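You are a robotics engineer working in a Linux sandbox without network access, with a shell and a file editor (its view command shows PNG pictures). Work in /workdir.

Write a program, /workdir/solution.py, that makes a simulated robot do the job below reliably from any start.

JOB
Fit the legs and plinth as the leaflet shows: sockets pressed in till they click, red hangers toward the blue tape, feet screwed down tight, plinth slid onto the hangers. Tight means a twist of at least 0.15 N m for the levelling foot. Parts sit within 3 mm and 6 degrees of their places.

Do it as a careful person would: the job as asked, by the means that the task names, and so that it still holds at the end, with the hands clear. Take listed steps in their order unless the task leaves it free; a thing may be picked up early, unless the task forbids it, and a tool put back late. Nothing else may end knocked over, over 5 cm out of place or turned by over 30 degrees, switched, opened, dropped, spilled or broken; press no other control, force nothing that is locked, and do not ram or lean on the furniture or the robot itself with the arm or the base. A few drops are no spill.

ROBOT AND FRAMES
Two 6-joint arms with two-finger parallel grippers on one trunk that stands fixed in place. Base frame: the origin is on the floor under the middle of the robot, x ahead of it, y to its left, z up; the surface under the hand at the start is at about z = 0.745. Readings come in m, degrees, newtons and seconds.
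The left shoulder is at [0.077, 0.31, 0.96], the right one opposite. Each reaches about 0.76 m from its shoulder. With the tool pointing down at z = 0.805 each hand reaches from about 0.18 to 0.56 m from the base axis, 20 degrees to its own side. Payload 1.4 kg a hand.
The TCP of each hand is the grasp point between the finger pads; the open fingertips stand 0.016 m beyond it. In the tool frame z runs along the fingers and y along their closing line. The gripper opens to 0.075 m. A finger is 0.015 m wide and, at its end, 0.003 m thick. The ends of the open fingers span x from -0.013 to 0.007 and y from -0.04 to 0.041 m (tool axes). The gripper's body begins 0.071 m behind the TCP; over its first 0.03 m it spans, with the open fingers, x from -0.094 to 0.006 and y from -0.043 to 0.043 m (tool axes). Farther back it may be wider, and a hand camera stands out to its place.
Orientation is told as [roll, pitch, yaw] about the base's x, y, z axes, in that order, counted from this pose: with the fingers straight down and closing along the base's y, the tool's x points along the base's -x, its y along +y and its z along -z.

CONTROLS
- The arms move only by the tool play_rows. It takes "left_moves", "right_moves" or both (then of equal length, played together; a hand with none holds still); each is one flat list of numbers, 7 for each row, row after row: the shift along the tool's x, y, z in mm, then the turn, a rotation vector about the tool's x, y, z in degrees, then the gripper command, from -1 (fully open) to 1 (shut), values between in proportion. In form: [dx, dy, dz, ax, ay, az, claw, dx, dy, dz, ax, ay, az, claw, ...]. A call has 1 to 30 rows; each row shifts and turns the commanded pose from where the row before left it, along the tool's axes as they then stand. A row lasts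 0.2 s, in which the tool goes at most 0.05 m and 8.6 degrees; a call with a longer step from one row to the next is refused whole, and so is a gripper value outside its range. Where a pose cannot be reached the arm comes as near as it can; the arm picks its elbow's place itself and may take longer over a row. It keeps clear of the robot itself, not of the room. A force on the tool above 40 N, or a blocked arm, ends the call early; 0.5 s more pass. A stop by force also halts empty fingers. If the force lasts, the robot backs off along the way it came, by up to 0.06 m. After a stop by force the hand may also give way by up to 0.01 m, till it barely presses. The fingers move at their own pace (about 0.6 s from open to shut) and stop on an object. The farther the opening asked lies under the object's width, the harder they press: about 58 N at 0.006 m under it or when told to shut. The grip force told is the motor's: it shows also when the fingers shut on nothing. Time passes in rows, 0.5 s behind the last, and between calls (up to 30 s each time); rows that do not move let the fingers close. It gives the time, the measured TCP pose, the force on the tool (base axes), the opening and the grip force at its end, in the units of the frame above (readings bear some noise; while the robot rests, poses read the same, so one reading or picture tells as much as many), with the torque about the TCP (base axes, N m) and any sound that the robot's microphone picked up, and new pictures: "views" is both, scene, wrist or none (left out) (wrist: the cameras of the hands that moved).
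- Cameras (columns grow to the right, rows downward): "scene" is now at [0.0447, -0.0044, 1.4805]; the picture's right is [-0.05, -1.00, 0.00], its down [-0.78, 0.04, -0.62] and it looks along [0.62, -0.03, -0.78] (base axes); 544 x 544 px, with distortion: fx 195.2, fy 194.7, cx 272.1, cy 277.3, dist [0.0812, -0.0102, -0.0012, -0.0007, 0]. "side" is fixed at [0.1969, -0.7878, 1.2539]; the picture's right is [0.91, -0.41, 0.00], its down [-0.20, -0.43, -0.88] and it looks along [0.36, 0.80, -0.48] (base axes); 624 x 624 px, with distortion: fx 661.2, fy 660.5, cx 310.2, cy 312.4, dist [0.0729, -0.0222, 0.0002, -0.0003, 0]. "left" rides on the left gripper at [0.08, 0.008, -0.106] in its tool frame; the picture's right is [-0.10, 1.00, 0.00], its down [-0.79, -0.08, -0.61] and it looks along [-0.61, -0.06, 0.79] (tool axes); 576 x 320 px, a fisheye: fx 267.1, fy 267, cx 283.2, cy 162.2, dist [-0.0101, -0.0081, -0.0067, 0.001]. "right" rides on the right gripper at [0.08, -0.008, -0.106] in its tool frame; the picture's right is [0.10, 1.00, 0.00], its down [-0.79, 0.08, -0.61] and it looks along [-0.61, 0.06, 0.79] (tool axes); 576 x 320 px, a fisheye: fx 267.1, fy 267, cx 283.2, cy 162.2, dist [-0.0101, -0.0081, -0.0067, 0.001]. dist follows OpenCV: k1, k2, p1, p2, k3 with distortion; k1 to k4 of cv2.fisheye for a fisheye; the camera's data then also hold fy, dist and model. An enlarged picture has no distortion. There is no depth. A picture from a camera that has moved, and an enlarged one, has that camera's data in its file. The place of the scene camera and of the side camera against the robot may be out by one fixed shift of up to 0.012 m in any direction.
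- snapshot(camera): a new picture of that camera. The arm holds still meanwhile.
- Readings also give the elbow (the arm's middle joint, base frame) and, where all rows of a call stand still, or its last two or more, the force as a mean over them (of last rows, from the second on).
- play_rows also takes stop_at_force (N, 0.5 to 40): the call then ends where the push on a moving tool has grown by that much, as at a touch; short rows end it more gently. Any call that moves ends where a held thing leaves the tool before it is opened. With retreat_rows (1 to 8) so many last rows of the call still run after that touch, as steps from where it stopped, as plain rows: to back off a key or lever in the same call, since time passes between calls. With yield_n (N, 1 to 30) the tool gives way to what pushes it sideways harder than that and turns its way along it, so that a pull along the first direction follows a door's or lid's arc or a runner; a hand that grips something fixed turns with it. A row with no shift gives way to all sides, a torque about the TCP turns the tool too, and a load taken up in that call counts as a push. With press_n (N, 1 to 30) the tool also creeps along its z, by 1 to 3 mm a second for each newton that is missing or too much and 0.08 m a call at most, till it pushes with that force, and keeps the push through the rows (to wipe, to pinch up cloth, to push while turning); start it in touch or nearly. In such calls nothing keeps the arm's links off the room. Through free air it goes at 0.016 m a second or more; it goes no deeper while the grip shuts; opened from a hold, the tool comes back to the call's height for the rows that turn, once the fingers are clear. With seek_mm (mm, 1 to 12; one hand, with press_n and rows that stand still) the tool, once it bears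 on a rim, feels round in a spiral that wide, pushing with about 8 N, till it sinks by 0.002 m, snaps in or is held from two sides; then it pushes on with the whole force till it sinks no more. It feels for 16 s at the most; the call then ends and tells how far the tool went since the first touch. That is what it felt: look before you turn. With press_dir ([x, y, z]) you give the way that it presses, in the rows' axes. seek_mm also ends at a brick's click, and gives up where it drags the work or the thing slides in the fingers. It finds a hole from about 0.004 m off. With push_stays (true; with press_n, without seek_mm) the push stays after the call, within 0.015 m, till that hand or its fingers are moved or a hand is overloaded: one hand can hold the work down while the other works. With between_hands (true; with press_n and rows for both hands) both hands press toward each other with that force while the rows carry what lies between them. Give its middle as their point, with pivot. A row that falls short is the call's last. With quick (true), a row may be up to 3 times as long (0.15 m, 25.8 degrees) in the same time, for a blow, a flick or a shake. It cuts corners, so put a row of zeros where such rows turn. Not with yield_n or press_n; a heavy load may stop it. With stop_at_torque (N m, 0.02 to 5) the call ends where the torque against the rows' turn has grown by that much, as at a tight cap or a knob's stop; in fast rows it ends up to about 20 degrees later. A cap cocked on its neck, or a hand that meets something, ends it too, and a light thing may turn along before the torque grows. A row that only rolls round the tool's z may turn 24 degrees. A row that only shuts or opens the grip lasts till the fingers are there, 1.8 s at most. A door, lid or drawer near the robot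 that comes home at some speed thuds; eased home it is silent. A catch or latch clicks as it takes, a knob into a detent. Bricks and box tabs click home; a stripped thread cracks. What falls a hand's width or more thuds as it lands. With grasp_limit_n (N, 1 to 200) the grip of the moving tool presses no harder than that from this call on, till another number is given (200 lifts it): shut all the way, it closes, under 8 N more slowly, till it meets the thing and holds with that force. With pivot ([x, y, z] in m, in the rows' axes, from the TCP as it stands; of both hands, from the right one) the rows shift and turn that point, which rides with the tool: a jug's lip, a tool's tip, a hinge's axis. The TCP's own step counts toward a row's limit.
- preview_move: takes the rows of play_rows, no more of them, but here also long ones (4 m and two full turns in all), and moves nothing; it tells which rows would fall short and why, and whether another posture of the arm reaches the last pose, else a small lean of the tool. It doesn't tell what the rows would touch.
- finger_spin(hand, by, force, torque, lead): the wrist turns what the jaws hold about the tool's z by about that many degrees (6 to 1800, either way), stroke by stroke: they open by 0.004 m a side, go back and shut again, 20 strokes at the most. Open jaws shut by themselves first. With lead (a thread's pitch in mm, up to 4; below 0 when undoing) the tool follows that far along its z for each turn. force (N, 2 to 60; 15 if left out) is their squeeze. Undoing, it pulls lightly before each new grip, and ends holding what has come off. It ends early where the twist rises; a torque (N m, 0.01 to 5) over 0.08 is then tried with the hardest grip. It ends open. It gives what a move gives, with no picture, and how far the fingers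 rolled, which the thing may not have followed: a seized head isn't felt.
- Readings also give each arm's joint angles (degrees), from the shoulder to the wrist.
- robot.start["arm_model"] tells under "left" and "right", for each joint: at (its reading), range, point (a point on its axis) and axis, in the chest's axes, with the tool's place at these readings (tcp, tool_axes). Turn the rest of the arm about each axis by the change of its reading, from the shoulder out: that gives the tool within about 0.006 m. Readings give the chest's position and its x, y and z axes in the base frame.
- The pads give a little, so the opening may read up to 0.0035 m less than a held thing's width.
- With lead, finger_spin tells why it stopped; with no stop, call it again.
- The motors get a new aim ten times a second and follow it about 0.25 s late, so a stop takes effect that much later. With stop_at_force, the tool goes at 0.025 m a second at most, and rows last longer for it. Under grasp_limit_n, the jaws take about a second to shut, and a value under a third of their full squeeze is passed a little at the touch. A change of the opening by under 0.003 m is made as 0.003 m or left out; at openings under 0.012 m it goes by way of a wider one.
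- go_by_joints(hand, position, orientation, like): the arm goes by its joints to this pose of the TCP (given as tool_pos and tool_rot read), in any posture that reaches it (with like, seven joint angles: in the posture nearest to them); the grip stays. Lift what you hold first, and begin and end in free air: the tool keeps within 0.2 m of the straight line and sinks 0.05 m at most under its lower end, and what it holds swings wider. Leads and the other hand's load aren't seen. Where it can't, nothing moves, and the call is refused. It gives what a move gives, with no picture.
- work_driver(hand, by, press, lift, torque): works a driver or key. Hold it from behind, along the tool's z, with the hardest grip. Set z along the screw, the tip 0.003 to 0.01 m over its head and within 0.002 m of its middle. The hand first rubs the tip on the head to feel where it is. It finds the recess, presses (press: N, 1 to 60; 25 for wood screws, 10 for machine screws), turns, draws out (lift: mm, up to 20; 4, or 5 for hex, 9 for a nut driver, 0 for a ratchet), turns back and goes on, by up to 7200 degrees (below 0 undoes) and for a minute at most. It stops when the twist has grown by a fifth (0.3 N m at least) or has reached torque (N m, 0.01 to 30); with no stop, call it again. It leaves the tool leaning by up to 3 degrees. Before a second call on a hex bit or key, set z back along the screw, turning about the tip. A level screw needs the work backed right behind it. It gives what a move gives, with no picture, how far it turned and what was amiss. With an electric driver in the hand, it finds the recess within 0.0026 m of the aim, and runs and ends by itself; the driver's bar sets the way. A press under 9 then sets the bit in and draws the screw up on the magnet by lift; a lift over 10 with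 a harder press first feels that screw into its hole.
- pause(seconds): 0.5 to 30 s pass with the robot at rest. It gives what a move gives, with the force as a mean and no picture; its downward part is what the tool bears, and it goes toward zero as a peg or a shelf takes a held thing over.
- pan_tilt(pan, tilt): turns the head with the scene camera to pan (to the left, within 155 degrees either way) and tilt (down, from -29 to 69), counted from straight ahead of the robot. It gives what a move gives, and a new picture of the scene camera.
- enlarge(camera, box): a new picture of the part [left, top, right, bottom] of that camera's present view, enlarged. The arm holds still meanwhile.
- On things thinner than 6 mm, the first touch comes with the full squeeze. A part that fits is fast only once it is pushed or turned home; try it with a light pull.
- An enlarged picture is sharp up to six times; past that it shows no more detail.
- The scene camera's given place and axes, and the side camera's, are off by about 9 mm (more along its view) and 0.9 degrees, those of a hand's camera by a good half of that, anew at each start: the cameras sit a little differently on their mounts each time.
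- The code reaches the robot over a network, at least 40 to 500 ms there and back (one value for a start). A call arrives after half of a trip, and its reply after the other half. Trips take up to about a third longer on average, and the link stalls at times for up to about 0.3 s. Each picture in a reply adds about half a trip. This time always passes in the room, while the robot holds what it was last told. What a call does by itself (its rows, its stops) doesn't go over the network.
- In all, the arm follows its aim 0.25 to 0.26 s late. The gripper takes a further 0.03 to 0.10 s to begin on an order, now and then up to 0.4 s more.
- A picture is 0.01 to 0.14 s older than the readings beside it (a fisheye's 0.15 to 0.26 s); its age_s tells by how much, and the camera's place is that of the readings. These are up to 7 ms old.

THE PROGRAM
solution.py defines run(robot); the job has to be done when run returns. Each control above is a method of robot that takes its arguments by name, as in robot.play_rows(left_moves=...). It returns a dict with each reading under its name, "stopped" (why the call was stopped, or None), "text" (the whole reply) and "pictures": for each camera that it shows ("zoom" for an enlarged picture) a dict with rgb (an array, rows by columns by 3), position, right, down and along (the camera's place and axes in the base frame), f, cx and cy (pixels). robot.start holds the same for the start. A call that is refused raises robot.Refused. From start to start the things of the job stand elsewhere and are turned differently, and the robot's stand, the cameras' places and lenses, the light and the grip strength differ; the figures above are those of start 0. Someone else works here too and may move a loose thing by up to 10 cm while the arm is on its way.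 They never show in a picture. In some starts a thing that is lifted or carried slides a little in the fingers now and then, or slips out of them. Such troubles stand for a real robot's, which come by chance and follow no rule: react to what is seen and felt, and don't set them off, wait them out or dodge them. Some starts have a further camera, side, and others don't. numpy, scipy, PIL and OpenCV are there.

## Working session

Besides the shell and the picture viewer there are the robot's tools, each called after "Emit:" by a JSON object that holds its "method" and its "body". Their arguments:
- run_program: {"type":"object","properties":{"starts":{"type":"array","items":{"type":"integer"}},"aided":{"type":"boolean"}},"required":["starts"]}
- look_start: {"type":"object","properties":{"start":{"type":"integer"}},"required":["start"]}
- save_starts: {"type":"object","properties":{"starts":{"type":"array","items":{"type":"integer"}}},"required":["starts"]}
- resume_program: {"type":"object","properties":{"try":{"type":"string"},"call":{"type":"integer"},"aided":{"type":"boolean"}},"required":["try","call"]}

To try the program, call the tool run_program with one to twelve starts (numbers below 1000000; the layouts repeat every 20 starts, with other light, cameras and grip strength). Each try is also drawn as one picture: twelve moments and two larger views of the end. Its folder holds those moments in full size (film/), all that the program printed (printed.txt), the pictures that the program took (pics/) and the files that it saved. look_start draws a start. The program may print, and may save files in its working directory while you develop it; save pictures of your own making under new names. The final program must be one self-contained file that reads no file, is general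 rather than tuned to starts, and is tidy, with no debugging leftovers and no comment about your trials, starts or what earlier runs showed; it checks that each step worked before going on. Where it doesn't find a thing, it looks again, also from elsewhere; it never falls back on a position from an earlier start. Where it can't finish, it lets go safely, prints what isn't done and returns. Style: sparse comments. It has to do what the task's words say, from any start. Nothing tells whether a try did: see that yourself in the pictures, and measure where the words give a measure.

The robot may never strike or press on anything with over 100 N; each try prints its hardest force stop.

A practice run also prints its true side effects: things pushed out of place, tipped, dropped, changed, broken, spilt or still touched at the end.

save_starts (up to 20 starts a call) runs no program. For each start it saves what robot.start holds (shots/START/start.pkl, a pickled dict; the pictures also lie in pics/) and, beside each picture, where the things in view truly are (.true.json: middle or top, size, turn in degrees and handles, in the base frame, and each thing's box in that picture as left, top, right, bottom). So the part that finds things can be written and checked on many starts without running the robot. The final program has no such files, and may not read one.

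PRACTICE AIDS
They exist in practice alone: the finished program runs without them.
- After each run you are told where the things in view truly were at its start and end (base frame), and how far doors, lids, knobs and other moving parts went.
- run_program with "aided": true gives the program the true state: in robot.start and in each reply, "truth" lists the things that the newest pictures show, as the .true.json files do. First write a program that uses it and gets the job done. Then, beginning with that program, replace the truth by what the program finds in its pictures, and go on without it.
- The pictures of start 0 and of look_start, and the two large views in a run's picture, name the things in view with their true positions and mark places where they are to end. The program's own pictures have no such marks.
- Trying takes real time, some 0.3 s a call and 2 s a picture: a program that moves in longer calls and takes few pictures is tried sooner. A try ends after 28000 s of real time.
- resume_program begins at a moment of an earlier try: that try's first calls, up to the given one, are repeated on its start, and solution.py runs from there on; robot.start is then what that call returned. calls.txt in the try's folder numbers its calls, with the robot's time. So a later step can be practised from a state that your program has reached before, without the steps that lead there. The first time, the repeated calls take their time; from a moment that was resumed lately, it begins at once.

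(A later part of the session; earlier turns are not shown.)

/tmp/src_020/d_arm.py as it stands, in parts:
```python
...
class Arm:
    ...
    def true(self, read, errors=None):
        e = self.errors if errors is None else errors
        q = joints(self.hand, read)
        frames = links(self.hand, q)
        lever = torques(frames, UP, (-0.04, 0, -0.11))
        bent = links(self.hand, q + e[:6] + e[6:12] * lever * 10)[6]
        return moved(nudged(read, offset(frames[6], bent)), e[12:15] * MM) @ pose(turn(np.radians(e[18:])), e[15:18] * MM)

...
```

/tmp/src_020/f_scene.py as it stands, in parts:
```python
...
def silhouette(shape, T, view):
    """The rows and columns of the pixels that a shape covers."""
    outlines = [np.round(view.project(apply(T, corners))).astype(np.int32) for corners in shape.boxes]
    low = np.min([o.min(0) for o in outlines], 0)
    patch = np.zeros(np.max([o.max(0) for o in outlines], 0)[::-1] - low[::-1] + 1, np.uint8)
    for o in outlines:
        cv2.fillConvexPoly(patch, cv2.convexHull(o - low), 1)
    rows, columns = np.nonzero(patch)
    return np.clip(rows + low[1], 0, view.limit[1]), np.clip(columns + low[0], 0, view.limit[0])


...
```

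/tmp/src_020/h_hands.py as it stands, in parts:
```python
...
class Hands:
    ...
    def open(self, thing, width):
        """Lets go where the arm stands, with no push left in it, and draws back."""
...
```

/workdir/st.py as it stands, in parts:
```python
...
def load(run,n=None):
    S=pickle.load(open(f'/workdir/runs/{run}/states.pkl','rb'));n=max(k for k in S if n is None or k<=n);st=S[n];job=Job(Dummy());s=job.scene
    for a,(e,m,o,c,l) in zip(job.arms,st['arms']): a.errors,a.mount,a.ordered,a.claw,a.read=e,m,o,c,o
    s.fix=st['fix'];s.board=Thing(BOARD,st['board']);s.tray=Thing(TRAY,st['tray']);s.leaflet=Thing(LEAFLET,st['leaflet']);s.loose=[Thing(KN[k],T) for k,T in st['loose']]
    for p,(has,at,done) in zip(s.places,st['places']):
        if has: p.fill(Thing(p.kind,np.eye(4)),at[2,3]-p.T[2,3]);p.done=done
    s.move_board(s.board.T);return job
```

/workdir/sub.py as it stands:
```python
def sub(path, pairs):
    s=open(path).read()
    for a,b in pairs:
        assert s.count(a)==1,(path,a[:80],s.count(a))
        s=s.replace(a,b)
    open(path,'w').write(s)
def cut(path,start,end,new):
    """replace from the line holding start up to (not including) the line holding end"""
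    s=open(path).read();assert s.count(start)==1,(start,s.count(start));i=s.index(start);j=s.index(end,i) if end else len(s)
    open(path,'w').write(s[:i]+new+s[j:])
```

```bash
cd /workdir; sed -n 1,260p src/i_job.py
```

```text
# ---------------------------------------------------------------- the job

# To start a part by one corner: that corner's distance from the axis and height (mm), the tilt, how far it is set in (mm),
# and the force that holds it down.
CORNERS = {SOCKET: (24, -10, 7, 2.2, 4.5), POST: (18.4, 0, 10, 6, 3), HANGER: (18.8, 0, 10, -5, 3)}
PITCH, FOOT_WIDTH = 3 * MM, 42.4 * MM
# The twist that is ordered on a foot, in N m: well over the 0.15 that is asked for, as the joints' friction takes its share.
TWIST = 0.55


def hooked(T):
    """Whether the plinth, at T in its seat's axes, has both clips round their hangers and not in front of them."""
    return np.abs(apply(T, [[0.085, 0, 0.035], [-0.085, 0, 0.035]])[:, 1]).max() < 4.2 * MM


class Job(Hands):
    def see_board(self, views, thing):
        """Finds the floor in a wide and a close view, leaving out of it a part whose pose is in doubt."""
        scene, B = self.scene, self.scene.board.T
        shape, blockers = scene.assembly(thing), self.blockers(scene.loose)
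        if thing and thing is not self.held:
            blockers.append(thing.blocker(2.5 * MM))
        best, above = Fit(B), blockers + [part.blocker(1.5 * MM) for part in scene.fitted]
        for prior in (spread(3, 0.8, self.arm.pose, B), spread([12, 12, 3], [0.8, 0.8, 3]), spread([45, 45, 3], [0.8, 0.8, 10])):
            found = fit(shape, hunt(shape, B, views[0], prior, blockers).T, views, spread(3, 0.8), blockers, reaches=(3, 2, 2))
            best = max(best, found, key=lambda f: f.merit)
            bare = fit(BOARD.shape, best.T, views[:1], spread(0.01, 0.01), above, reaches=(2,))
            if bare.good(0.85, 40):
                break
        dbg(f"floor {bare.support:.2f}", views[0], shape, B, best, blockers)  #DBG
        if not (best.good(0.7) or bare.good(0.8, 40)):
            raise Trouble("the floor is not where it was")
        scene.move_board(best.T)
        return best.T

    def see_fitted(self, view, B, place):
        """Fits the part at a place; it may have sunk to its seat, and lean a little."""
        others = [(p.kind.shape.solids, B @ p.at, 0.3 * MM) for p in self.scene.places if p.thing and p is not place]
        blockers = self.blockers(self.scene.loose) + others + [(BOARD.shape.solids, B, -1 * MM)]
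        kind, seat = place.kind, B @ place.T
        found = hunt(kind.shape, raised(seat, place.height * 0.7), view, spread([1.2, 1.2, 2.5 + 0.4 * place.height / MM], 2), blockers)
        dbg("fitted " + kind.name, view, kind.shape, seat, found, blockers)  #DBG
        return found

    def look_at(self, place):
        """Looks at a place and measures the held part anew. Returns the floor's pose as the hand sees it, and the close view."""
        seat = self.scene.board.T @ place.T
        axis = seat[:3, 3] + UP * np.array([[BOARD_Z - seat[2, 3]], [TOUCH[place.kind]]])
        parts = [around(apply(seat, place.kind.shape.corners), 0.015)] + ([self.held_corners()] if self.held else [])
        views = [self.arm.look(np.concatenate([around(axis, margin)] + parts)) for margin in (0.13, 0.045)]
        if self.held:
            self.in_hand(views[1])
        return self.see_board(views, place.thing), views[1]

    def approach(self, place):
        """Brings the held part over its place. Returns the seat's pose on the floor, which follows a post that leans."""
        arm, kind = self.arm, place.kind
        for _ in range(3):
            aimed = self.scene.board.T @ place.T @ WAITING[kind] @ inv(self.H)
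            self.travel(aimed if kind is PLINTH else lifted(arm, aimed))
            B, view = self.look_at(place)
            seated = B @ place.T @ inv(self.H)
            room = self.plan.bulk(self.held).room(seated, hand_balls(arm.hand, arm.width, arm.width))
            if min(freedom(arm, seated), freedom(arm, seated, UP * TOUCH[kind])) < 0 or room < -5 * MM or angle(seated[:3, 2], -UP) > 72:
                raise Trouble(f"the {kind.name} does not lie in the fingers as it should")
            change = offset(aimed, B @ place.T @ WAITING[kind] @ inv(self.H))
            if size(change[:3]) < 8 * MM and size(change[3:]) < 0.12:
                break
        if place.base is None or place.base.kind is not POST:
            return place.T
        found, foot = self.see_fitted(view, B, place.base), B @ place.base.T
        if found.count > 40 and found.support < 0.5:
            raise Trouble("the post is not in its place")
        if not found.good() or size(off_axis(POST, found.T, foot, view)[:2]) > 4 * MM:
            return place.T
        top = apply(found.T, UP * 0.078)
        ray = top - view.T[:3, 3]
        x, y, _ = apply(inv(foot), top + ray * (apply(foot, UP * 0.078)[2] - top[2]) / ray[2])
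        log("  post's top", x / MM, y / MM)  #DBG
        return shift(*np.clip([x, y], -2 * MM, 2 * MM)) @ place.T

    def poise(self, place, on_floor, start):
        """Brings the held part by sight to `start` in the seat's axes, and returns the seat's pose."""
        seat = self.scene.board.T @ on_floor
        self.glide(raised(seat @ start, 6 * MM) @ inv(self.H), 8 * MM)
        for _ in range(2):
            self.glide(seat @ start @ inv(self.H), 4 * MM)
            self.arm.settle(seat @ start @ inv(self.H), 1 * MM, 2)
            seat = self.look_at(place)[0] @ on_floor
            miss = offset(self.arm.pose @ self.H, seat @ start)
            log("  poised", mmdeg(miss))  #DBG
            if size(miss[:3]) > 15 * MM:
                raise Trouble(f"the {place.kind.name} or the floor has moved")
            if size(miss[:3]) < 3.5 * MM:
                break
        self.arm.settle(seat @ start @ inv(self.H), 0.8 * MM, 2)
        return seat

    def bearing(self, share=0.5):
        """Returns what makes an order from a pose of the held part and a force on a point of it."""
        arm, H = self.arm, self.H
        bias = offset(arm.read, arm.ordered) * share
        return lambda T, force, at=(0, 0, 0): arm.pushing(nudged(arm.aim(T @ inv(H)), bias), force, apply(H, at))

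    def height(self, seat):
        return (inv(seat) @ self.arm.pose @ self.H)[2, 3]

    def start_by_corner(self, place, on_floor, attempt):
        """Dips one corner in with the part tilted, draws it against the sides, and sets the part upright."""
        kind = place.kind
        radius, low, tilt, inset, weight = CORNERS[kind]

        def at(d, degrees, share, depth):
            corner = (d * radius + UP * low) * MM
            return (pose(turn(np.cross(UP, d) * math.radians(degrees)), corner - d * inset * share * MM + UP * (TOUCH[kind] - depth * MM))
                    @ pose(None, -corner))

        ways = [unit([x, y, 0]) for x, y in square(2)]
        tools = np.array([self.scene.board.T @ on_floor @ at(d, tilt, 1, -4) @ inv(self.H) for d in ways])
        cost = strain(self.arm, tools) + crowding(self.plan.bulk(self.held).room(tools, hand_balls(self.arm.hand, *[self.arm.width] * 2)) + 2 * MM)
        d = ways[np.argsort(cost)[attempt % max(1, np.sum(cost < cost.min() + 8))]]
        seat = self.poise(place, on_floor, at(d, tilt, 1, -4))
        bear, corner, down = self.bearing(), (d * radius + UP * low) * MM, -UP * weight
        side = seat[:3, :3] @ d * np.sign(inset) * 2.8
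        sway = np.cross(UP, side) * (0.45 if kind is SOCKET else 0)
        rows = [bear(seat @ at(d, tilt, 1, depth), down * t, corner) for depth, t in ((-2, 0), (0, 0.2), (1.5, 0.6), (2, 1), (2, 1))]
        rows += [bear(seat @ at(d, tilt, 1 - t, 2), down + side * t + sway * s, corner)
                 for t, s in zip(np.minimum(np.arange(1, 13) / 8, 1), np.tile([1, 1, -1, -1], 3))]
        rows += [bear(seat @ at(d, degrees, 0, 2), down - UP + side, corner) for degrees in np.linspace(tilt, -1, 10)]
        rows += [bear(seat @ at(d, 0, 0, 2 + i * 0.4) @ rot("z", 1.2 * math.sin(i * 1.3)), down - UP + side * (1 - i / 14), corner * (1 - i / 14))
                 for i in range(15)]
        self.go(rows)
        log("  corner", seat[:3, :3] @ d, cost, "lean", angle(self.arm.pose[:3, 2], -UP), "depth", (TOUCH[kind] - self.height(seat)) / MM, mmdeg(offset(seat, self.arm.pose @ self.H)))  #DBG
        return seat, bear, self.height(seat) < TOUCH[kind] - 6.5 * MM or self.seen_in(place, on_floor, 2.3 * MM)

    def start_foot(self, place, on_floor, attempt):
        """Stirs the stem round on the post. It is in when pushes from all sides no longer shift it."""
        seat = self.poise(place, on_floor, shift(z=TOUCH[FOOT] + 4 * MM))
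        bear, touch, tips = self.bearing(), raised(seat, TOUCH[FOOT] - 2 * MM), []
        rows = [bear(raised(touch, z * MM), -UP * force) for z, force in ((4, 0), (2, 0.5), (0, 1.5), (0, 3), (0, 3))]
        rows += [bear(touch, np.array([math.cos(a) * force, math.sin(a) * force, -3]))
                 for a, force in zip(np.arange(24) * 0.8 + attempt, np.linspace(0.8, 2.6, 24))]
        self.go(rows + [bear(touch, -UP * 3)])
        log("  stirred", (TOUCH[FOOT] - self.height(seat)) / MM, mmdeg(offset(seat, self.arm.pose @ self.H)))  #DBG
        for x, y in ((1, 0), (-1, 0), (0, 1), (0, -1)):
            self.go([bear(touch, np.array([x * force, y * force, -1.5])) for force in (0, 1, 2, 3, 3)])
            tips.append((self.arm.pose @ self.H)[:2, 3])
        self.go([bear(touch, -UP * 2)] * 2)
        log("  side test", np.ptp(tips, axis=0) / MM, (TOUCH[FOOT] - self.height(seat)) / MM)  #DBG
        travel = np.ptp(tips, axis=0).max()
        return seat, bear, travel < 7.5 * MM or travel < 12 * MM and self.seen_in(place, on_floor, 0.8 * MM)

    def start_plinth(self, place, on_floor, attempt):
        """Lays the plinth against the hangers, and slides it to and fro on them till the clips drop on."""
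        def at(x, y, depth):
            return shift(x * MM, y * MM, TOUCH[PLINTH] - depth * MM)

        seat = self.poise(place, on_floor, at(0, 2, -5))
        bear, against, middle = self.bearing(1), -seat[:3, 1] * 1.5, (0, 0, 30 * MM)
        rows = [bear(seat @ at(0, 2 - 3.5 * t, -5 + 2 * t), against * t, middle) for t in (0.25, 0.5, 0.75, 1, 1)]
        rows += [bear(seat @ at(0, -1.5, depth), against - UP * force, middle) for depth, force in ((-1, 0.5), (1, 1.5), (3, 2.5), (4, 3), (5, 3))]
        self.go(rows)
        for span in (4, 8, 12):
            log("  plinth", (TOUCH[PLINTH] - self.height(seat)) / MM, mmdeg(offset(seat, self.arm.pose @ self.H)))  #DBG
            if self.height(seat) < TOUCH[PLINTH] - 6 * MM:
                break
            self.go([bear(seat @ at(span * math.sin(a) * (-1)**attempt, -1, 5) @ rot("y", 0.7 * math.sin(3 * a)),
                          against * math.cos(a / 2)**2 - UP * 3, middle) for a in np.linspace(0, 2 * math.pi, 25)])
        return seat, bear, self.seen_in(place, on_floor, 5.5 * MM)

    def seen_in(self, place, on_floor, depth):
        """Whether the held part is seen on the seat's axis, and by `depth` lower than where it first touches."""
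        T = inv(self.look_at(place)[0] @ on_floor) @ self.arm.pose @ self.H
        log("  in?", T[0, 3] / MM, T[1, 3] / MM, (TOUCH[place.kind] - T[2, 3]) / MM, yaw_of(T))  #DBG
        return T[2, 3] < TOUCH[place.kind] - depth and (hooked(T) if place.kind is PLINTH else size(T[:2, 3]) < 3.5 * MM)

    def draw_out(self, place, on_floor, bear):
        """Lifts the held part a little after a miss. Returns whether it has come free."""
        T = self.arm.pose @ self.H
        self.go([bear(raised(T, z) @ rot("z", math.sin(i * 1.3)), UP * 0) for i, z in enumerate(np.linspace(0, 11 * MM, 8))]
                + [bear(raised(T, 11 * MM), UP * 0)])
        return place.kind is not SOCKET or not self.seen_in(place, on_floor, 0.5 * MM)

    def slide_home(self, seat, bear, force):
        """Works the part down to its seat with small wriggles."""
        spin = 0.3 if self.held.kind is PLINTH else 1.0
        heights = np.r_[np.arange(self.height(seat), -2 * MM, -2.5 * MM), [-2 * MM] * 6]
        self.go([bear(raised(seat, z) @ rot("z", spin * math.sin(i * 1.3)) @ rot("xy"[i // 4 % 2], 0.6 * math.sin(i * 1.57)), -UP * force)
                 for i, z in enumerate(heights)] + [bear(seat, -UP * force)])
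        log("  slid", mmdeg(offset(seat, self.arm.pose @ self.H)))  #DBG

    def press_home(self, seat, bear):
        """Presses harder and harder till the socket clicks. Returns whether it did."""
        arm, last = self.arm, 4
        arm.heard = ""
        for force in (14, 22, 30, 38):
            stop = arm.play([bear(seat, -UP * f) for f in np.linspace(last, force, 4)] + [bear(seat, -UP * force)] * 2)
            log("  press", force, mmdeg(offset(seat, arm.pose @ self.H)), arm.force, stop, arm.heard)  #DBG
            if "snap" in arm.heard or stop:
                break
            last = force
        arm.play(line(arm.ordered, bear(seat, -UP * 2), 10 * MM, 3))
        return "snap" in arm.heard

    def first_turn(self, seat, bear):
        """Turns a foot as far as the hand can go round, so that its thread holds."""
        start = raised(seat, self.height(seat))
        turns = [start @ rot("z", -degrees) for degrees in range(0, 150, 6)]
        tools = np.array(turns) @ inv(self.H)
        room = self.plan.bulk(self.held).room(tools, hand_balls(self.arm.hand, self.arm.width, self.arm.width + PLAY))
        count = max(1, np.cumprod((room > 3 * MM) & (freedom(self.arm, tools) > 5)).sum())
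        self.go([bear(T, -UP * 3) for T in turns[:count]])
        log("  first turn", count * 6, mmdeg(offset(seat, self.arm.pose @ self.H)))  #DBG

    def fit_held(self, place):
        kind, thing = place.kind, self.held
        start = {FOOT: self.start_foot, PLINTH: self.start_plinth}.get(kind, self.start_by_corner)
        on_floor = self.approach(place)
        place.tries = max(1, place.tries)
        for attempt in range(6):
            seat, bear, started = start(place, on_floor, attempt)
            if started or not self.draw_out(place, on_floor, bear):
                break
        else:
            raise Trouble(f"the {kind.name} does not go in")
        self.scene.loose.remove(thing)
        place.fill(thing, self.height(seat))
        self.push_home(place, seat, bear)

    def push_home(self, place, seat, bear):
        thing, clicked = place.thing, False
        if place.kind is SOCKET:
            clicked = self.press_home(seat, bear)
        elif place.kind is FOOT:
            self.first_turn(seat, bear)
        else:
            self.slide_home(seat, bear, 2 + 2 * min(place.tries, 4))
        place.fill(thing, 0 if clicked else self.height(seat))
        place.done = clicked
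        thing.T = self.scene.board.T @ place.at
        self.open(thing, self.held_width + 1 * MM)
        self.inspect(place, clicked)

    def inspect(self, place, clicked):
        """Looks at a part that has been let go at its place, and notes whether it is home."""
        kind, felt = place.kind, place.height
        B, view = self.look_at(place)
        found = self.see_fitted(view, B, place)
        miss, lean = off_axis(kind, found.T, B @ place.T, view), angle(found.T[:3, 2], B[:3, 2])
        log("  inspect", kind.name, miss / MM, "lean", lean, "felt", felt / MM, clicked)  #DBG
        if not found.good(0.55, 20) or not (hooked(inv(B @ place.T) @ found.T) if kind is PLINTH else size(miss[:2]) < 5 * MM):
            raise Trouble(f"the {kind.name} is not seen in its place")
        if kind is SOCKET:
            place.done = miss[2] < (3.5 * MM if clicked else 1 * MM * (place.tries > 1))
        elif kind is not FOOT:
            place.done = min(miss[2], (miss[2] + felt) / 2) < (1.5 + 0.7 * place.tries) * MM and lean < 5
        place.fill(place.thing, 0 if place.done else miss[2])
        self.scene.move_board(B)
```

```bash
cd /workdir; sed -n 261,490p src/i_job.py
```

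```text
    def regrip(self, move):
        """Takes hold of a part that is at its place. Returns the floor's pose as the hand sees it."""
        place = move.thing.place
        for _ in range(2):
            before = move.thing.T
            self.hover(move)
            B, view = self.look_at(place)
            if size(offset(before, move.thing.T)[:3]) < 8 * MM:
                break
        found = self.see_fitted(view, B, place)
        miss = off_axis(place.kind, found.T, B @ place.T, view)
        if not found.good(0.55, 20) or size(miss[:2]) > 8 * MM:
            raise Trouble(f"the {place.kind.name} is not seen in its place")
        middle = place.kind.shape.middle
        move.thing.T = moved(found.T, apply(B @ place.T, middle) + miss - apply(found.T, middle))
        self.take(move)
        return B

    def finish(self, place):
        """Pushes again on a part that is at its place but not home, or starts it anew if it is not really in."""
        thing = place.thing
        place.tries += 1
        move = self.plan.hold_for(thing, fitting=True)
        if move.cost == np.inf:
            raise Trouble(f"the {place.kind.name} cannot be gripped where it is")
        seat = self.regrip(move) @ place.T
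        bear = self.bearing(0)
        if (self.height(seat) > TOUCH[place.kind] - 2 * MM or place.tries % 4 == 0) and self.draw_out(place, place.T, bear):
            place.clear()
            self.scene.loose.append(thing)
            self.glide(raised(seat, TOUCH[place.kind] + 10 * MM) @ inv(self.H), 4 * MM)
            self.fit_held(place)
        else:
            self.push_home(place, seat, bear)

    def holds_twist(self):
        """Twists the held foot while pressing on it, so that the floor stays put. Returns whether it turns no further."""
        arm = self.arm
        for i in range(9):
            before = arm.read
            arm.play(line(arm.ordered, arm.pushing(before, -UP * 10, self.H[:3, 3], -UP * TWIST), 12 * MM, 2))
            turned = -math.degrees(offset(before, arm.read)[5])
            log("    twist", turned, arm.reply[arm.hand + "_ft_torque"], arm.force, arm.width / MM)  #DBG
            if i and turned < 0.6:
                arm.play(line(arm.ordered, arm.pushing(arm.read, -UP * 14, self.H[:3, 3], -UP * 1.35 * TWIST), 12 * MM, 2))
                log("    harder", -math.degrees(offset(before, arm.read)[5]), arm.reply[arm.hand + "_ft_torque"])  #DBG
                return True
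        return False

    def wind(self, T, span, near):
        """Turns the held foot through one stroke, slowly when it is near its seat. Returns the turn and whether it is tight."""
        arm, start, tight = self.arm, self.arm.read, False

        def order(degrees, force):
            return arm.pushing(arm.aim(T @ rot("z", -degrees) @ inv(self.H)), -UP * force, self.H[:3, 3])

        if near:
            self.go([order(0, force) for force in (2, 4, 6, 8)])
        stop = arm.play([order(s, 8 if near else 2) for s in np.linspace(0, span, 1 + math.ceil(span / (3 if near else 8)))[1:]],
                        stop_at_torque=0.15 if near else 0.25)
        log("  wound", -math.degrees(offset(start, arm.read)[5]), span, near, stop, arm.reply[arm.hand + "_ft_torque"], arm.width / MM)  #DBG
        if stop and arm.width > FOOT_WIDTH - 6 * MM:
            arm.grip(0, grasp_limit_n=200)
            tight = self.holds_twist()
        return -math.degrees(offset(start, arm.read)[5]), tight

    def screw(self, place):
        """Turns a foot down stroke by stroke till it is seen on its seat and holds against the twist."""
        foot, gaps, sunk, tight, near, before = place.thing, [], 0.0, False, False, None
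        arm, G, span = self.plan.stroke(foot)
        if not span:
            raise Trouble("the foot cannot be turned where it is")
        foot.T = planned = pose(None, foot.T[:3, 3])
        self.hover(Move(0, arm, foot, G=G, width=FOOT_WIDTH))
        self.H = inv(G)
        for _ in range(10 + 1500 // span):
            B, view = self.look_at(place)
            found = self.see_fitted(view, B, place)
            miss = off_axis(FOOT, found.T, B @ place.T, view)
            if not found.good(0.5, 20) or size(miss[:2]) > 6 * MM:
                raise Trouble("the foot is not on its post")
            gaps.append(miss[2] + sunk)
            gap = np.median(gaps[-5:]) - sunk
            dragged = near and wrap(yaw_of(before) - yaw_of(B)) > 8
            log("  stroke: gap", gap / MM, miss / MM, "yaw", yaw_of(B), B[:2, 3], tight, dragged)  #DBG
            place.done = (tight or dragged) and min(gap, miss[2]) < 1.5 * MM
            place.fill(foot, 0 if place.done else gap)
            T, before = pose(None, (B @ place.at)[:3, 3] + miss * [1, 1, 0]), B
            if place.done or size((T - planned)[:2, 3]) > 12 * MM:
                break
            self.go([arm.aim(T @ rot("z", -s) @ G) for s in np.arange(max(0, -math.degrees(offset(T @ G, arm.pose)[5])), 4, -8)])
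            self.glide(T @ G, 10 * MM)
            arm.settle(T @ G, 1.5 * MM, 2)
            near = gap - PITCH * span / 360 < 1 * MM
            arm.grip(0, grasp_limit_n=200 if near else 25)
            if abs(arm.width - FOOT_WIDTH) > 4 * MM:
                raise Trouble("the foot is not in the fingers")
            turned, tight = self.wind(T, span, near)
            sunk += PITCH * turned / 360
            arm.play(line(arm.ordered, arm.read, 10 * MM))
            arm.grip(FOOT_WIDTH + PLAY, grasp_limit_n=200)
        self.scene.move_board(self.scene.board.T)
        self.open(foot, FOOT_WIDTH)

    def carry_out(self, move, place=None):
        log("MOVE", move.arm.hand, move.thing.kind.name, move.cost, move.last, move.start[:3, 3], move.goal[:3, 3], angle((move.start @ move.G)[:3, 2], -UP), angle((move.goal @ move.G)[:3, 2], -UP))  #DBG
        if self.fetch(move):
            if move.last:
                self.fit_held(place)
            else:
                self.put_down(move.goal)

    def shift_board(self):
        """Draws the floor by a fitted part to where the rest of the work is within easy reach, if it is not now."""
        scene, plan = self.scene, self.plan
        for B in plan.better_board():
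            move = cheapest(plan.hold_for(thing, B) for thing in scene.fitted if thing.place.done and thing.kind in (SOCKET, POST))
            way = line(scene.board.T, B, 20 * MM)
            blocking = {thing for T in [scene.board.T] + way for thing in plan.intruders(BOARD, T, 12 * MM)}
            clearing = [plan.out_of_the_way(thing, *way) for thing in blocking]
            if max(m.cost for m in [move] + clearing) >= GRAZING:
                continue
            if clearing:
                self.carry_out(cheapest(clearing))
                return True
            log("DRAG", move.arm.hand, mmdeg(offset(scene.board.T, B)))  #DBG
            arm, start = move.arm, scene.board.T
            self.regrip(move)
            if size(offset(start, scene.board.T)[:3]) < 10 * MM:
                grasped = inv(scene.board.T) @ arm.pose
                self.go([arm.aim(T @ grasped) for T in line(scene.board.T, B, 5 * MM, 1.5)])
                arm.settle(B @ grasped, 4 * MM, 2)
                scene.move_board(arm.pose @ inv(grasped))
                log("  dragged", mmdeg(offset(B, scene.board.T)), arm.force)  #DBG
            self.open(move.thing, move.width)
            self.survey()
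            return True
        return False

    def next_place(self):
        """Near sockets go in first, so that the floor can be drawn by them; of the other parts the far ones."""
        for kind in PARTS:
            todo = [place for place in self.scene.places if place.kind is kind and not place.done]
            if todo:
                return min(todo, key=lambda p: (self.scene.board.T @ p.T)[0, 3] * (1 if kind is SOCKET else -1) - bool(p.thing))
        return None

    def step(self, place, begun):
        """Does one thing toward filling the place. Returns the part that it has begun with, if any."""
        if (not place.thing or place.tries > 1) and sum(p.done for p in self.scene.places) >= 2 and self.shift_board():
            return None
        if place.thing:
            return self.screw(place) if place.kind is FOOT else self.finish(place)
        move = self.plan.towards(place, begun)
        if move.cost == np.inf:
            raise Trouble(f"no {place.kind.name} can be brought to its place")
        self.carry_out(move, place)
        return move.thing

    def let_go(self):
        """After trouble: leaves the held part where it is safe, and takes the hand away."""
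        arm = self.arm
        if self.held and not self.held.place:
            try:
                self.go(line(arm.ordered, arm.read) + line(arm.read, arm.aim(lifted(arm, arm.pose, arm.pose[2, 3] + 0.03)), 8 * MM))
                return self.set_aside()
            except Trouble:
                log("TROUBLE in let_go", traceback.format_exc()[-60:])  #DBG
                if self.held:
                    arm.play(line(arm.ordered, arm.aim(self.scene.grounded(self.held.kind.shape, arm.pose @ self.H) @ inv(self.H)), 8 * MM),
                             stop_at_force=8)
        if arm:
            arm.play(line(arm.ordered, arm.read, 10 * MM))
            self.held = None
            arm.grip(arm.width + PLAY if arm.claw > 0.9 else arm.width, grasp_limit_n=200)
            arm.play(line(arm.ordered, arm.aim(lifted(arm, backed(arm.pose, 0.05))), 10 * MM))

    def prepare(self, attempt):
        for arm in self.arms:
            self.park(arm)
        if attempt:
            self.robot.pan_tilt(pan=(-1)**attempt * 8, tilt=50)
            self.scene.forget()
        self.survey()
        before = self.scene.board.T
        learnt = [self.calibrate(arm) for arm in self.arms]
        self.survey()
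        if not all(learnt) or size(offset(before, self.scene.board.T) * [1, 1, 1, 0.1, 0.1, 0.1]) > 3 * MM:
            raise Trouble("the hands' cameras do not agree with the head's")

    def work(self):
        prepared, begun, troubles, fresh = False, None, 0, True
        for _ in range(150):
            try:
                if not prepared:
                    self.prepare(troubles)
                    prepared, troubles, fresh = True, 0, True
                if not fresh or self.next_place() is None:
                    self.survey()
                place = self.next_place()
                if place is None:
                    return
                if not fresh and troubles > 1 and not place.thing:
                    self.look_again(place.kind)
                done, fresh = sum(p.done for p in self.scene.places), True
                begun = self.step(place, begun)
                if sum(p.done for p in self.scene.places) > done:
                    troubles = 0
                    self.plan.vary(0)
            except Exception as trouble:
                log("TROUBLE", trouble if isinstance(trouble, Trouble) else traceback.format_exc())  #DBG
                troubles, fresh = troubles + 1, False
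                self.let_go()
                self.plan.vary(1.5 * (troubles - 1))
                if troubles > 8:
                    print("Giving up:", trouble)
                    return


def run(robot):
    job = Job(robot)
    job.work()
    undone = [place.kind.name for place in job.scene.places if not place.done]
    if undone:
        print("Not done:", ", ".join(f"{undone.count(name)} x {name}" for name in dict.fromkeys(undone)))
```

```bash
cd /workdir; cat st.py; ls runs/021_start141 runs/021_start141/pics | head -70 | tr '\n' ' '; echo; head -5 runs/021_start141/calls.txt | cut -c1-200; for s in 141 161 181; do echo == $s; grep -v '^  \|^Trace' runs/021_start$s/log.txt | cut -c1-200 | grep -v '#.*calibrate\|fingers' | head -40; done
```

```text
import glob,pickle,re,sys,time
for _f in sorted(glob.glob('/workdir/src/*.py')): exec(compile(open(_f).read(),_f,'exec'))
np.set_printoptions(precision=2,suppress=True,linewidth=200)
def log(*a): print(*a)
def mmdeg(x): return x*np.r_[[1000]*3,[57.3]*3]
KN={k.name:k for k in PARTS+(BOARD,TRAY,LEAFLET)}
class Dummy:
    def __init__(s): s.start=pickle.load(open('/workdir/shots/0/start.pkl','rb'))
def load(run,n=None):
    S=pickle.load(open(f'/workdir/runs/{run}/states.pkl','rb'));n=max(k for k in S if n is None or k<=n);st=S[n];job=Job(Dummy());s=job.scene
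    for a,(e,m,o,c,l) in zip(job.arms,st['arms']): a.errors,a.mount,a.ordered,a.claw,a.read=e,m,o,c,o
    s.fix=st['fix'];s.board=Thing(BOARD,st['board']);s.tray=Thing(TRAY,st['tray']);s.leaflet=Thing(LEAFLET,st['leaflet']);s.loose=[Thing(KN[k],T) for k,T in st['loose']]
    for p,(has,at,done) in zip(s.places,st['places']):
        if has: p.fill(Thing(p.kind,np.eye(4)),at[2,3]-p.T[2,3]);p.done=done
    s.move_board(s.board.T);return job
runs/021_start141: calls.txt dbg_001_scene.jpg dbg_002_fingers.jpg dbg_003_calibrate.jpg dbg_004_calibrate.jpg dbg_005_calibrate.jpg dbg_006_calibrate.jpg dbg_007_fingers.jpg dbg_008_calibrate.jpg dbg_009_calibrate.jpg dbg_010_calibrate.jpg dbg_011_calibrate.jpg dbg_012_scene.jpg dbg_013_locate_post.jpg dbg_014_scene.jpg film film.png log.txt pics printed.txt rec.pkl solution.py  runs/021_start141/pics: 000_left.json 000_left.png 000_right.json 000_right.png 000_scene.json 000_scene.png 000_side.json 000_side.png 004_scene.json 004_scene.png 005_scene.json 005_scene.png 006_zoom.json 006_zoom.png 007_zoom.json 007_zoom.png 008_zoom.json 008_zoom.png 009_zoom.json 009_zoom.png 010_zoom.json 010_zoom.png 011_zoom.json 011_zoom.png 012_zoom.json 012_zoom.png 013_zoom.json 013_zoom.png 014_zoom.json 014_zoom.png 015_zoom.json 015_zoom.png 016_zoom.json 016_zoom.png 017_zoom.json 017_zoom.png 019_zoom.json 019_zoom.png 020_zoom.json 020_zoom.png 021_zoom.json 021_zoom.png 022_zoom.json 022_zoom.png 023_zoom.json 
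1 4.5 s play_rows
2 7.7 s play_rows
3 9.2 s pan_tilt
4 9.6 s snapshot
5 10.0 s enlarge
== 141
[22 9]     #1 SURVEY board [ 0.57 -0.03] -89.6 1.0 missing [0, 0, 0, 0, 0] []
[32 53] errors [ 0.19 -0.03 -0.05  0.64  0.14  2.94 -0.   -0.05 -0.   -0.26 -0.   -0.01  5.81  4.06  0.72 -0.06 -0.12 -0.07 -0.01  0.15  0.06]
[44 82] errors [ 0.21  0.15  0.04  3.63 -0.46 -4.12 -0.   -0.07 -0.08 -0.23  0.13 -0.   21.47  6.71 -0.07 -1.17  0.36  0.29 -0.05  0.11 -0.1 ]
[55 90]     #12 SURVEY board [ 0.57 -0.03] -89.59 1.0 missing [0, 0, 0, 0, 0] []
[55 90] MOVE left post 39.38 False [0.72 0.3  0.77] [0.41 0.41 0.76] 49.14 52.5
[58 106]     #13 locate post 1.00/110 [ 13.8   7.9 -12.8  -0.8  -3.3  -0.6]
[58 106] NO ROUTE
[69 114]     #14 SURVEY board [ 0.57 -0.03] -89.59 1.0 missing [0, 0, 0, 0, 0] []
[69 114] HIDE socket [0.47 0.28 0.76]
[75 139] Traceback (most recent call last):
numpy._core._exceptions._ArrayMemoryError: Unable to allocate 12.5 GiB for an array with shape (94130, 142657) and data type uint8

[75 139] END real 240.71 cpu 33.65
== 161
[22 10]     #1 SURVEY board [ 0.55 -0.04] -89.33 1.0 missing [0, 0, 0, 0, 0] [('socket', 'any way', 0.75)]
[32 68] errors [  0.02  -0.     0.03   0.66   0.21   2.7   -0.    -0.04  -0.02  -0.24   0.02  -0.01 -17.04  -0.37   0.77  -0.09  -0.21  -0.13  -0.14   0.24   0.07]
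[44 99] errors [ 0.71  0.17  0.07  3.65 -0.44 -4.32  0.   -0.08 -0.05 -0.2   0.06 -0.   -0.25 -1.23  0.09 -0.66  0.36  0.12 -0.25 -0.   -0.11]
[55 106]     #12 SURVEY board [ 0.55 -0.04] -89.33 1.0 missing [0, 0, 0, 0, 0] [('plinth', 'any way', 0.76), ('socket', 'any way', 0.73)]
[55 106] MOVE left post 64.43 False [0.7  0.3  0.76] [0.46 0.02 0.79] 43.1 45.0
[58 140]     #13 locate post 0.97/110 [ 6.6  0.7 -4.3  0.  -2.3 -0.5]
[63 147]   take [ 2.29  0.5   1.23 -0.13  0.04  0.38] width 25.2 26.0
[64 149]   detour 13.44 3
[66 155]     #14 in hand 0.96/80 [ 0.1 -0.9  0.1  0.2  0.  -0. ]
[70 162]   put down [ 2.45  0.77 -1.35 -0.34 -0.2   0.09]
[73 167] MOVE right post 8.84 False [0.46 0.02 0.79] [ 0.46 -0.02  0.77] 44.66 45.0
[78 186]     #15 locate post 1.00/158 [-0.8  3.5 -0.3  0.9  0.2  0.4]
[83 194]   take [-0.88 -0.09 -0.24  0.06  0.05  0.03] width 25.2 26.0
[86 201]     #16 in hand 1.00/119 [ 0.   0.1  2.5 -0.1 -0.5 -0.2]
[90 209]   put down [ 2.22  1.92  2.2   0.36 -0.24  0.39]
[105 226]     #17 SURVEY board [ 0.55 -0.04] -89.33 1.0 missing [0, 0, 0, 0, 0] [('socket', 'any way', 0.74)]
[105 226] HIDE socket [0.62 0.33 0.77]
[111 258] Traceback (most recent call last):
numpy._core._exceptions._ArrayMemoryError: Unable to allocate 12.6 GiB for an array with shape (95848, 141550) and data type uint8

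[111 258] END real 439.04 cpu 77.68
== 181
[13 7]     #1 SURVEY board [ 0.58 -0.03] -89.85 1.0 missing [0, 0, 0, 0, 0] [('plinth', 'any way', 0.75)]
[23 48] errors [ 0.55  0.13 -0.04  0.29 -0.05  2.67 -0.   -0.05  0.01 -0.3   0.04 -0.01 11.71  9.28  0.66 -0.26 -0.61 -0.1  -0.54 -0.09  0.12]
[35 74] errors [ 0.05  0.2   0.03  3.69 -0.46 -3.82  0.   -0.08 -0.04 -0.23  0.01 -0.   28.52 14.25  0.28 -0.81  0.09  0.13  0.13  0.22 -0.07]
[46 81]     #12 SURVEY board [ 0.58 -0.03] -89.85 1.0 missing [0, 0, 0, 0, 0] [('plinth', 'any way', 0.75)]
[46 81] NO ROUTE
[55 81]     #13 SURVEY board [ 0.58 -0.03] -89.85 1.0 missing [0, 0, 0, 0, 0] [('plinth', 'any way', 0.75)]
[55 81] HIDE post [0.41 0.32 0.75]
[61 114] Traceback (most recent call last):
numpy._core._exceptions._ArrayMemoryError: Unable to allocate 12.7 GiB for an array with shape (94019, 144586) and data type uint8

[61 114] END real 248.76 cpu 46.15
```

Emit:
{"method": "save_starts", "body": {"starts": [21,41,101,121,141,161,181]}}

```text
shots/21: start.pkl, pics/000_scene.true.json, pics/000_right.true.json, pics/000_left.true.json, pics/000_side.true.json
shots/41: start.pkl, pics/000_scene.true.json, pics/000_right.true.json, pics/000_left.true.json, pics/000_side.true.json
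shots/101: start.pkl, pics/000_scene.true.json, pics/000_right.true.json, pics/000_left.true.json, pics/000_side.true.json
shots/121: start.pkl, pics/000_scene.true.json, pics/000_right.true.json, pics/000_left.true.json, pics/000_side.true.json
shots/141: start.pkl, pics/000_scene.true.json, pics/000_right.true.json, pics/000_left.true.json, pics/000_side.true.json
shots/161: start.pkl, pics/000_scene.true.json, pics/000_right.true.json, pics/000_left.true.json, pics/000_side.true.json
shots/181: start.pkl, pics/000_scene.true.json, pics/000_right.true.json, pics/000_left.true.json, pics/000_side.true.json
```

```bash
cd /workdir; python3 - <<'E'
from sub import *
sub('src/f_scene.py',[('''    low = np.min([o.min(0) for o in outlines], 0)
    patch = np.zeros(np.max([o.max(0) for o in outlines], 0)[::-1] - low[::-1] + 1, np.uint8)
''','''    low, high = (np.clip(bound(np.concatenate(outlines), 0), -100, view.limit + 100) for bound in (np.min, np.max))
    patch = np.zeros((high - low + 1)[::-1], np.uint8)
''')])
E
cat mock.py | head -80; ls shots/1 shots/1/pics
```

```text
import sys,glob,pickle,time,traceback,os
for _f in sorted(glob.glob('/workdir/src/*.py')): exec(compile(open(_f).read(),_f,'exec'))
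np.set_printoptions(precision=2,suppress=True,linewidth=200)
VERB=os.environ.get('V');OUT=[]
def log(*a):
    if VERB: print(*a)
    if a[0]=='MOVE': OUT.append(f"{a[1][0].upper()}{a[2][:2]}{'' if a[4] else '~'}{a[3]:.0f}")
    if a[0] in('TROUBLE','DRAG','HIT','REACH'): OUT.append(' '.join(map(str,a)))
def dbg(*a,**k): pass
def dbg_scene(*a): pass
dbg_more=dbg_scene
def mmdeg(x): return x*np.r_[[1000]*3,[57.3]*3]
KN={k.name:k for k in PARTS+(BOARD,TRAY,LEAFLET)}
class Mock:
    def __init__(s,n):
        s.start=pickle.load(open(f'shots/{n}/start.pkl','rb'));s.things=[Thing(KN[k],T) for k,T in pickle.load(open(f'shots/scene{n}.pkl','rb'))]
        s.board=[t for t in s.things if t.kind is BOARD][0];s.cmd={h:Arm(s,h).read for h in SIDE};s.T=dict(s.cmd);s.w={h:.075 for h in SIDE};s.held={};s.on={};s.clock=0;s.calls=0;s.pics=0;s.hits=set();s.P=places()
    def reply(s,**k):
        r={'stopped':None,'text':'','left_joint angles':[0]*7,'right_joint angles':[0]*7};s.calls+=1
        for h in SIDE:
            r.update({h+'_tool_pos':s.T[h][:3,3],h+'_tool_rot':Rotation.from_matrix((s.T[h]@DOWN)[:3,:3]).as_euler('xyz',degrees=True),h+'_width':s.w[h],h+'_ft_force':[0,0,0],h+'_ft_torque':[0,0,0],h+'_grip_force':0})
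        r.update(k);return r
    class Refused(Exception): pass
    def go_by_joints(s,hand,position,orientation,like):
        s.cmd[hand]=s.T[hand];return s.reply()
    def enlarge(s,camera,box):
        s.pics+=1;return s.reply(pictures={'zoom':dict(rgb=np.zeros((8,8,3)),f=1,cx=4,cy=4)})
    def seat(s,t):
        for p in s.P:
            T=s.board.T@p.T
            if p.kind is t.kind and size((t.T-T)[:2,3])<.03 and t.T[2,2]>.9: return T
    def play_rows(s,stop_at_torque=None,grasp_limit_n=None,**k):
        (key,rows),=k.items();h=key[:-6];rows=np.reshape(rows,(-1,7));extra={};s.clock+=.7+.2*len(rows)
        assert 1<=len(rows)<=30 and np.linalg.norm(rows[:,:3],axis=1).max()<=50 and np.linalg.norm(rows[:,3:6],axis=1).max()<=8.6
        for r in rows:
            old=s.T[h];s.cmd[h]=s.cmd[h]@pose(turn(np.radians(r[3:6])),r[:3]*MM);T=s.cmd[h];w=.0375*(1-r[6])
            q=joints(h,T)
            if slack(q)<-1 and ('R',s.calls) not in s.hits: s.hits.add(('R',s.calls));log('REACH',np.round(q))
            if h in s.held and w>s.w[h]:
                t=s.held.pop(h)[0];S=s.seat(t)
                if S is not None:
                    if t not in s.on: t.T=raised(S,.0105 if t.kind is FOOT else 0)
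                    s.on[t]=inv(s.board.T)@t.T
            if h in s.held:
                t,H=s.held[h]
                if t in s.on and t.kind is FOOT:
                    gap=t.T[2,3]-s.seat(t)[2,3]+offset(old,T)[5]/6.28*.003
                    t.T=raised(t.T,max(gap,0)-(t.T[2,3]-s.seat(t)[2,3]))
                    if gap<0: s.cmd[h]=old;extra['stopped']='torque';break
                elif t in s.on:
                    B=T@H@inv(s.on[t]);s.board.T=pose(level(B),[*B[:2,3],BOARD_Z])
                    for u in s.on: u.T=s.board.T@s.on[u]
                else:
                    t.T=T@H;S=s.seat(t);z=(S[2,3] if S is not None else JOB.scene.grounded(t.kind.shape,t.T)[2,3])-t.T[2,3]
                    if S is not None and t.kind is FOOT: z+=.0105
                    if S is not None and z>-.002: T=moved(T,(S-t.T)[:3,3]*[1,1,0]);t.T=T@H
                    if z>0: T=raised(T,z);t.T=T@H
                    if z>.02 and t.kind is SOCKET: extra['heard']='snap'
            else:
                s.w[h]=w
                if w<.001:
                    c=(T@PAD)[:3,3];t=min([t for t in s.things if t.kind in PARTS],key=lambda t:Bulk([t],0).gap(c[None],reach=1,over=0))
                    G=inv(t.T)@T;s.w[h]=.016 if t.kind is PLINTH else .0424 if t.kind is FOOT else .026 if t.kind is POST else (.0502 if abs(G[1,1])>.7 else .0349) if t.kind is HANGER else (.0345 if (G@PAD)[2,3]>.006 else .05);s.held[h]=(t,inv(T)@t.T)
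            s.T[h]=T
            b=hand_balls(h,s.w[h],s.w[h]);b[:,3]=np.maximum(0,b[:,3]-.004);mine=s.held.get(h,[None])[0]
            for t in s.things:
                if t is not mine and size(t.middle-T[:3,3])<.45:
                    P=apply(T,b[:,:3]);g=Bulk([t],0).gap(P,b[:,3],over=0)
                    if mine and mine not in s.on and s.seat(mine) is None and t.kind not in(TRAY,BOARD): g=min(g,Bulk([t],0).gap(apply(mine.T,mine.kind.shape.points[::4]),over=0))
                    if g<-.001 and (s.calls,t) not in s.hits: s.hits.add((s.calls,t));log('HIT',t.kind.name,f'{g*1000:.0f}',[f.name for f in traceback.extract_stack()][-5:-3])
        return s.reply(**extra)
def search(shape,guesses,*a,**k):
    if not hasattr(shape,'corners'): return Fit(np.eye(4),1,99)
    c=[t for t in R.things if t.kind.shape is shape] or [R.board];t=min(c,key=lambda t:size((t.T-guesses[0])[:3,3]))
    return Fit(nearest_alike(t.kind,t.T,guesses[0]),1,99)
def hunt(shape,T,*a,**k): return search(shape,[T])
def fit(shape,T,*a,**k): return search(shape,[T])
def right_way_round(kind,T,*a): return T
def survey(s):
    s.loose=[Thing(t.kind,t.T) for t in R.things if t.kind in PARTS and t not in R.on]
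shots/1:
pics
start.pkl

shots/1/pics:
000_left.json
000_left.png
000_left.true.json
000_right.json
000_right.png
000_right.true.json
000_scene.json
000_scene.png
000_scene.true.json
000_side.json
000_side.png
000_side.true.json
```

```bash
cd /workdir; python3 - <<'E'
import json,numpy as np
for n in (1,21,41,101,121,141,161,181):
    J=json.load(open(f'shots/{n}/pics/000_scene.true.json'))
    J=J if isinstance(J,list) else J.get('things',J)
    far=sorted([t for t in J if 'centre' in t and any(w in t['name'] for w in('post','socket','foot','hanger'))],key=lambda t:-t['centre'][0])[:3]
    print(n,[(t['name'][:14],np.round(t['centre'],3).tolist(),t.get('tilt'),t.get('yaw')) for t in far],[ (t['name'][:10],t['centre']) for t in J if 'tray' in t['name']])
# farthest part in each layout
for n in range(20):
    J=json.load(open(f'shots/{n}/pics/000_scene.true.json'))
    J=J if isinstance(J,list) else J.get('things',J)
    far=sorted([t for t in J if 'centre' in t and any(w in t['name'] for w in('post','socket','foot','hanger'))],key=lambda t:-np.hypot(t['centre'][0]-.06,abs(t['centre'][1])-.3))[:2]
    print(n,[(t['name'][:14],np.round(t['centre'],3).tolist(),t.get('tilt')) for t in far])
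E
python3 - <<'E'
import cv2,numpy as np
ims=[cv2.imread(f'/workdir/runs/021_start{n}/dbg_012_scene.jpg')[80:560,100:700] for n in (141,161,181)]
cv2.imwrite('/tmp/a.png',np.hstack(ims))
E
```

```text
1 [('square leg pos', [0.766, 0.306, 0.758], 90, 11.0), ('levelling foot', [0.686, -0.348, 0.768], 0, -9.0), ('knock in leg s', [0.648, 0.328, 0.772], 0, 7.0)] []
21 [('square leg pos', [0.766, 0.306, 0.758], 90, 11.0), ('levelling foot', [0.686, -0.348, 0.768], 0, -9.0), ('knock in leg s', [0.648, 0.328, 0.772], 0, 7.0)] []
41 [('square leg pos', [0.766, 0.306, 0.758], 90, 11.0), ('levelling foot', [0.686, -0.348, 0.768], 0, -9.0), ('knock in leg s', [0.648, 0.328, 0.772], 0, 7.0)] []
101 [('square leg pos', [0.766, 0.306, 0.758], 90, 11.0), ('levelling foot', [0.686, -0.348, 0.768], 0, -9.0), ('knock in leg s', [0.648, 0.328, 0.772], 0, 7.0)] []
121 [('square leg pos', [0.766, 0.306, 0.758], 90, 11.0), ('levelling foot', [0.686, -0.348, 0.768], 0, -9.0), ('knock in leg s', [0.648, 0.328, 0.772], 0, 7.0)] []
141 [('square leg pos', [0.766, 0.306, 0.758], 90, 11.0), ('levelling foot', [0.686, -0.348, 0.768], 0, -9.0), ('knock in leg s', [0.648, 0.328, 0.772], 0, 7.0)] []
161 [('square leg pos', [0.766, 0.306, 0.758], 90, 11.0), ('levelling foot', [0.686, -0.348, 0.768], 0, -9.0), ('knock in leg s', [0.648, 0.328, 0.772], 0, 7.0)] []
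181 [('square leg pos', [0.766, 0.306, 0.758], 90, 11.0), ('levelling foot', [0.686, -0.348, 0.768], 0, -9.0), ('knock in leg s', [0.648, 0.328, 0.772], 0, 7.0)] []
0 [('knock in leg s', [0.645, 0.336, 0.772], 0), ('knock in leg s', [0.642, 0.256, 0.772], 0)]
1 [('square leg pos', [0.766, 0.306, 0.758], 90), ('levelling foot', [0.686, -0.348, 0.768], 0)]
2 [('knock in leg s', [0.624, 0.328, 0.772], 0), ('levelling foot', [0.622, -0.277, 0.769], 2)]
3 [('levelling foot', [0.543, -0.162, 0.768], 0), ('knock in leg s', [0.552, 0.386, 0.768], 12)]
4 [('knock in leg s', [0.588, 0.313, 0.772], 0), ('square leg pos', [0.574, 0.24, 0.793], 0)]
5 [('square leg pos', [0.682, 0.331, 0.777], 56), ('levelling foot', [0.652, -0.155, 0.768], 0)]
6 [('levelling foot', [0.571, -0.136, 0.769], 1), ('knock in leg s', [0.552, 0.464, 0.772], 0)]
7 [('levelling foot', [0.566, -0.132, 0.759], 0), ('knock in leg s', [0.53, 0.367, 0.772], 0)]
8 [('levelling foot', [0.585, -0.317, 0.768], 45), ('square leg pos', [0.565, 0.246, 0.793], 0)]
9 [('levelling foot', [0.566, -0.165, 0.759], 0), ('knock in leg s', [0.56, 0.413, 0.768], 15)]
10 [('knock in leg s', [0.573, 0.355, 0.772], 0), ('levelling foot', [0.562, -0.182, 0.769], 2)]
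11 [('square leg pos', [0.673, 0.239, 0.76], 89), ('square leg pos', [0.637, 0.189, 0.783], 36)]
12 [('levelling foot', [0.6, -0.281, 0.768], 0), ('levelling foot', [0.558, -0.19, 0.769], 0)]
13 [('knock in leg s', [0.637, 0.374, 0.768], 15), ('levelling foot', [0.622, -0.253, 0.769], 2)]
14 [('square leg pos', [0.621, 0.078, 0.793], 0), ('levelling foot', [0.634, -0.405, 0.769], 1)]
15 [('knock in leg s', [0.568, 0.458, 0.768], 15), ('levelling foot', [0.535, -0.102, 0.769], 1)]
16 [('square leg pos', [0.614, 0.361, 0.758], 90), ('levelling foot', [0.565, -0.216, 0.764], 64)]
17 [('levelling foot', [0.584, -0.127, 0.769], 1), ('knock in leg s', [0.605, 0.369, 0.768], 15)]
18 [('levelling foot', [0.598, -0.319, 0.768], 0), ('square leg pos', [0.586, 0.393, 0.793], 0)]
19 [('knock in leg s', [0.547, 0.278, 0.768], 15), ('square leg pos', [0.525, 0.413, 0.793], 0)]
```

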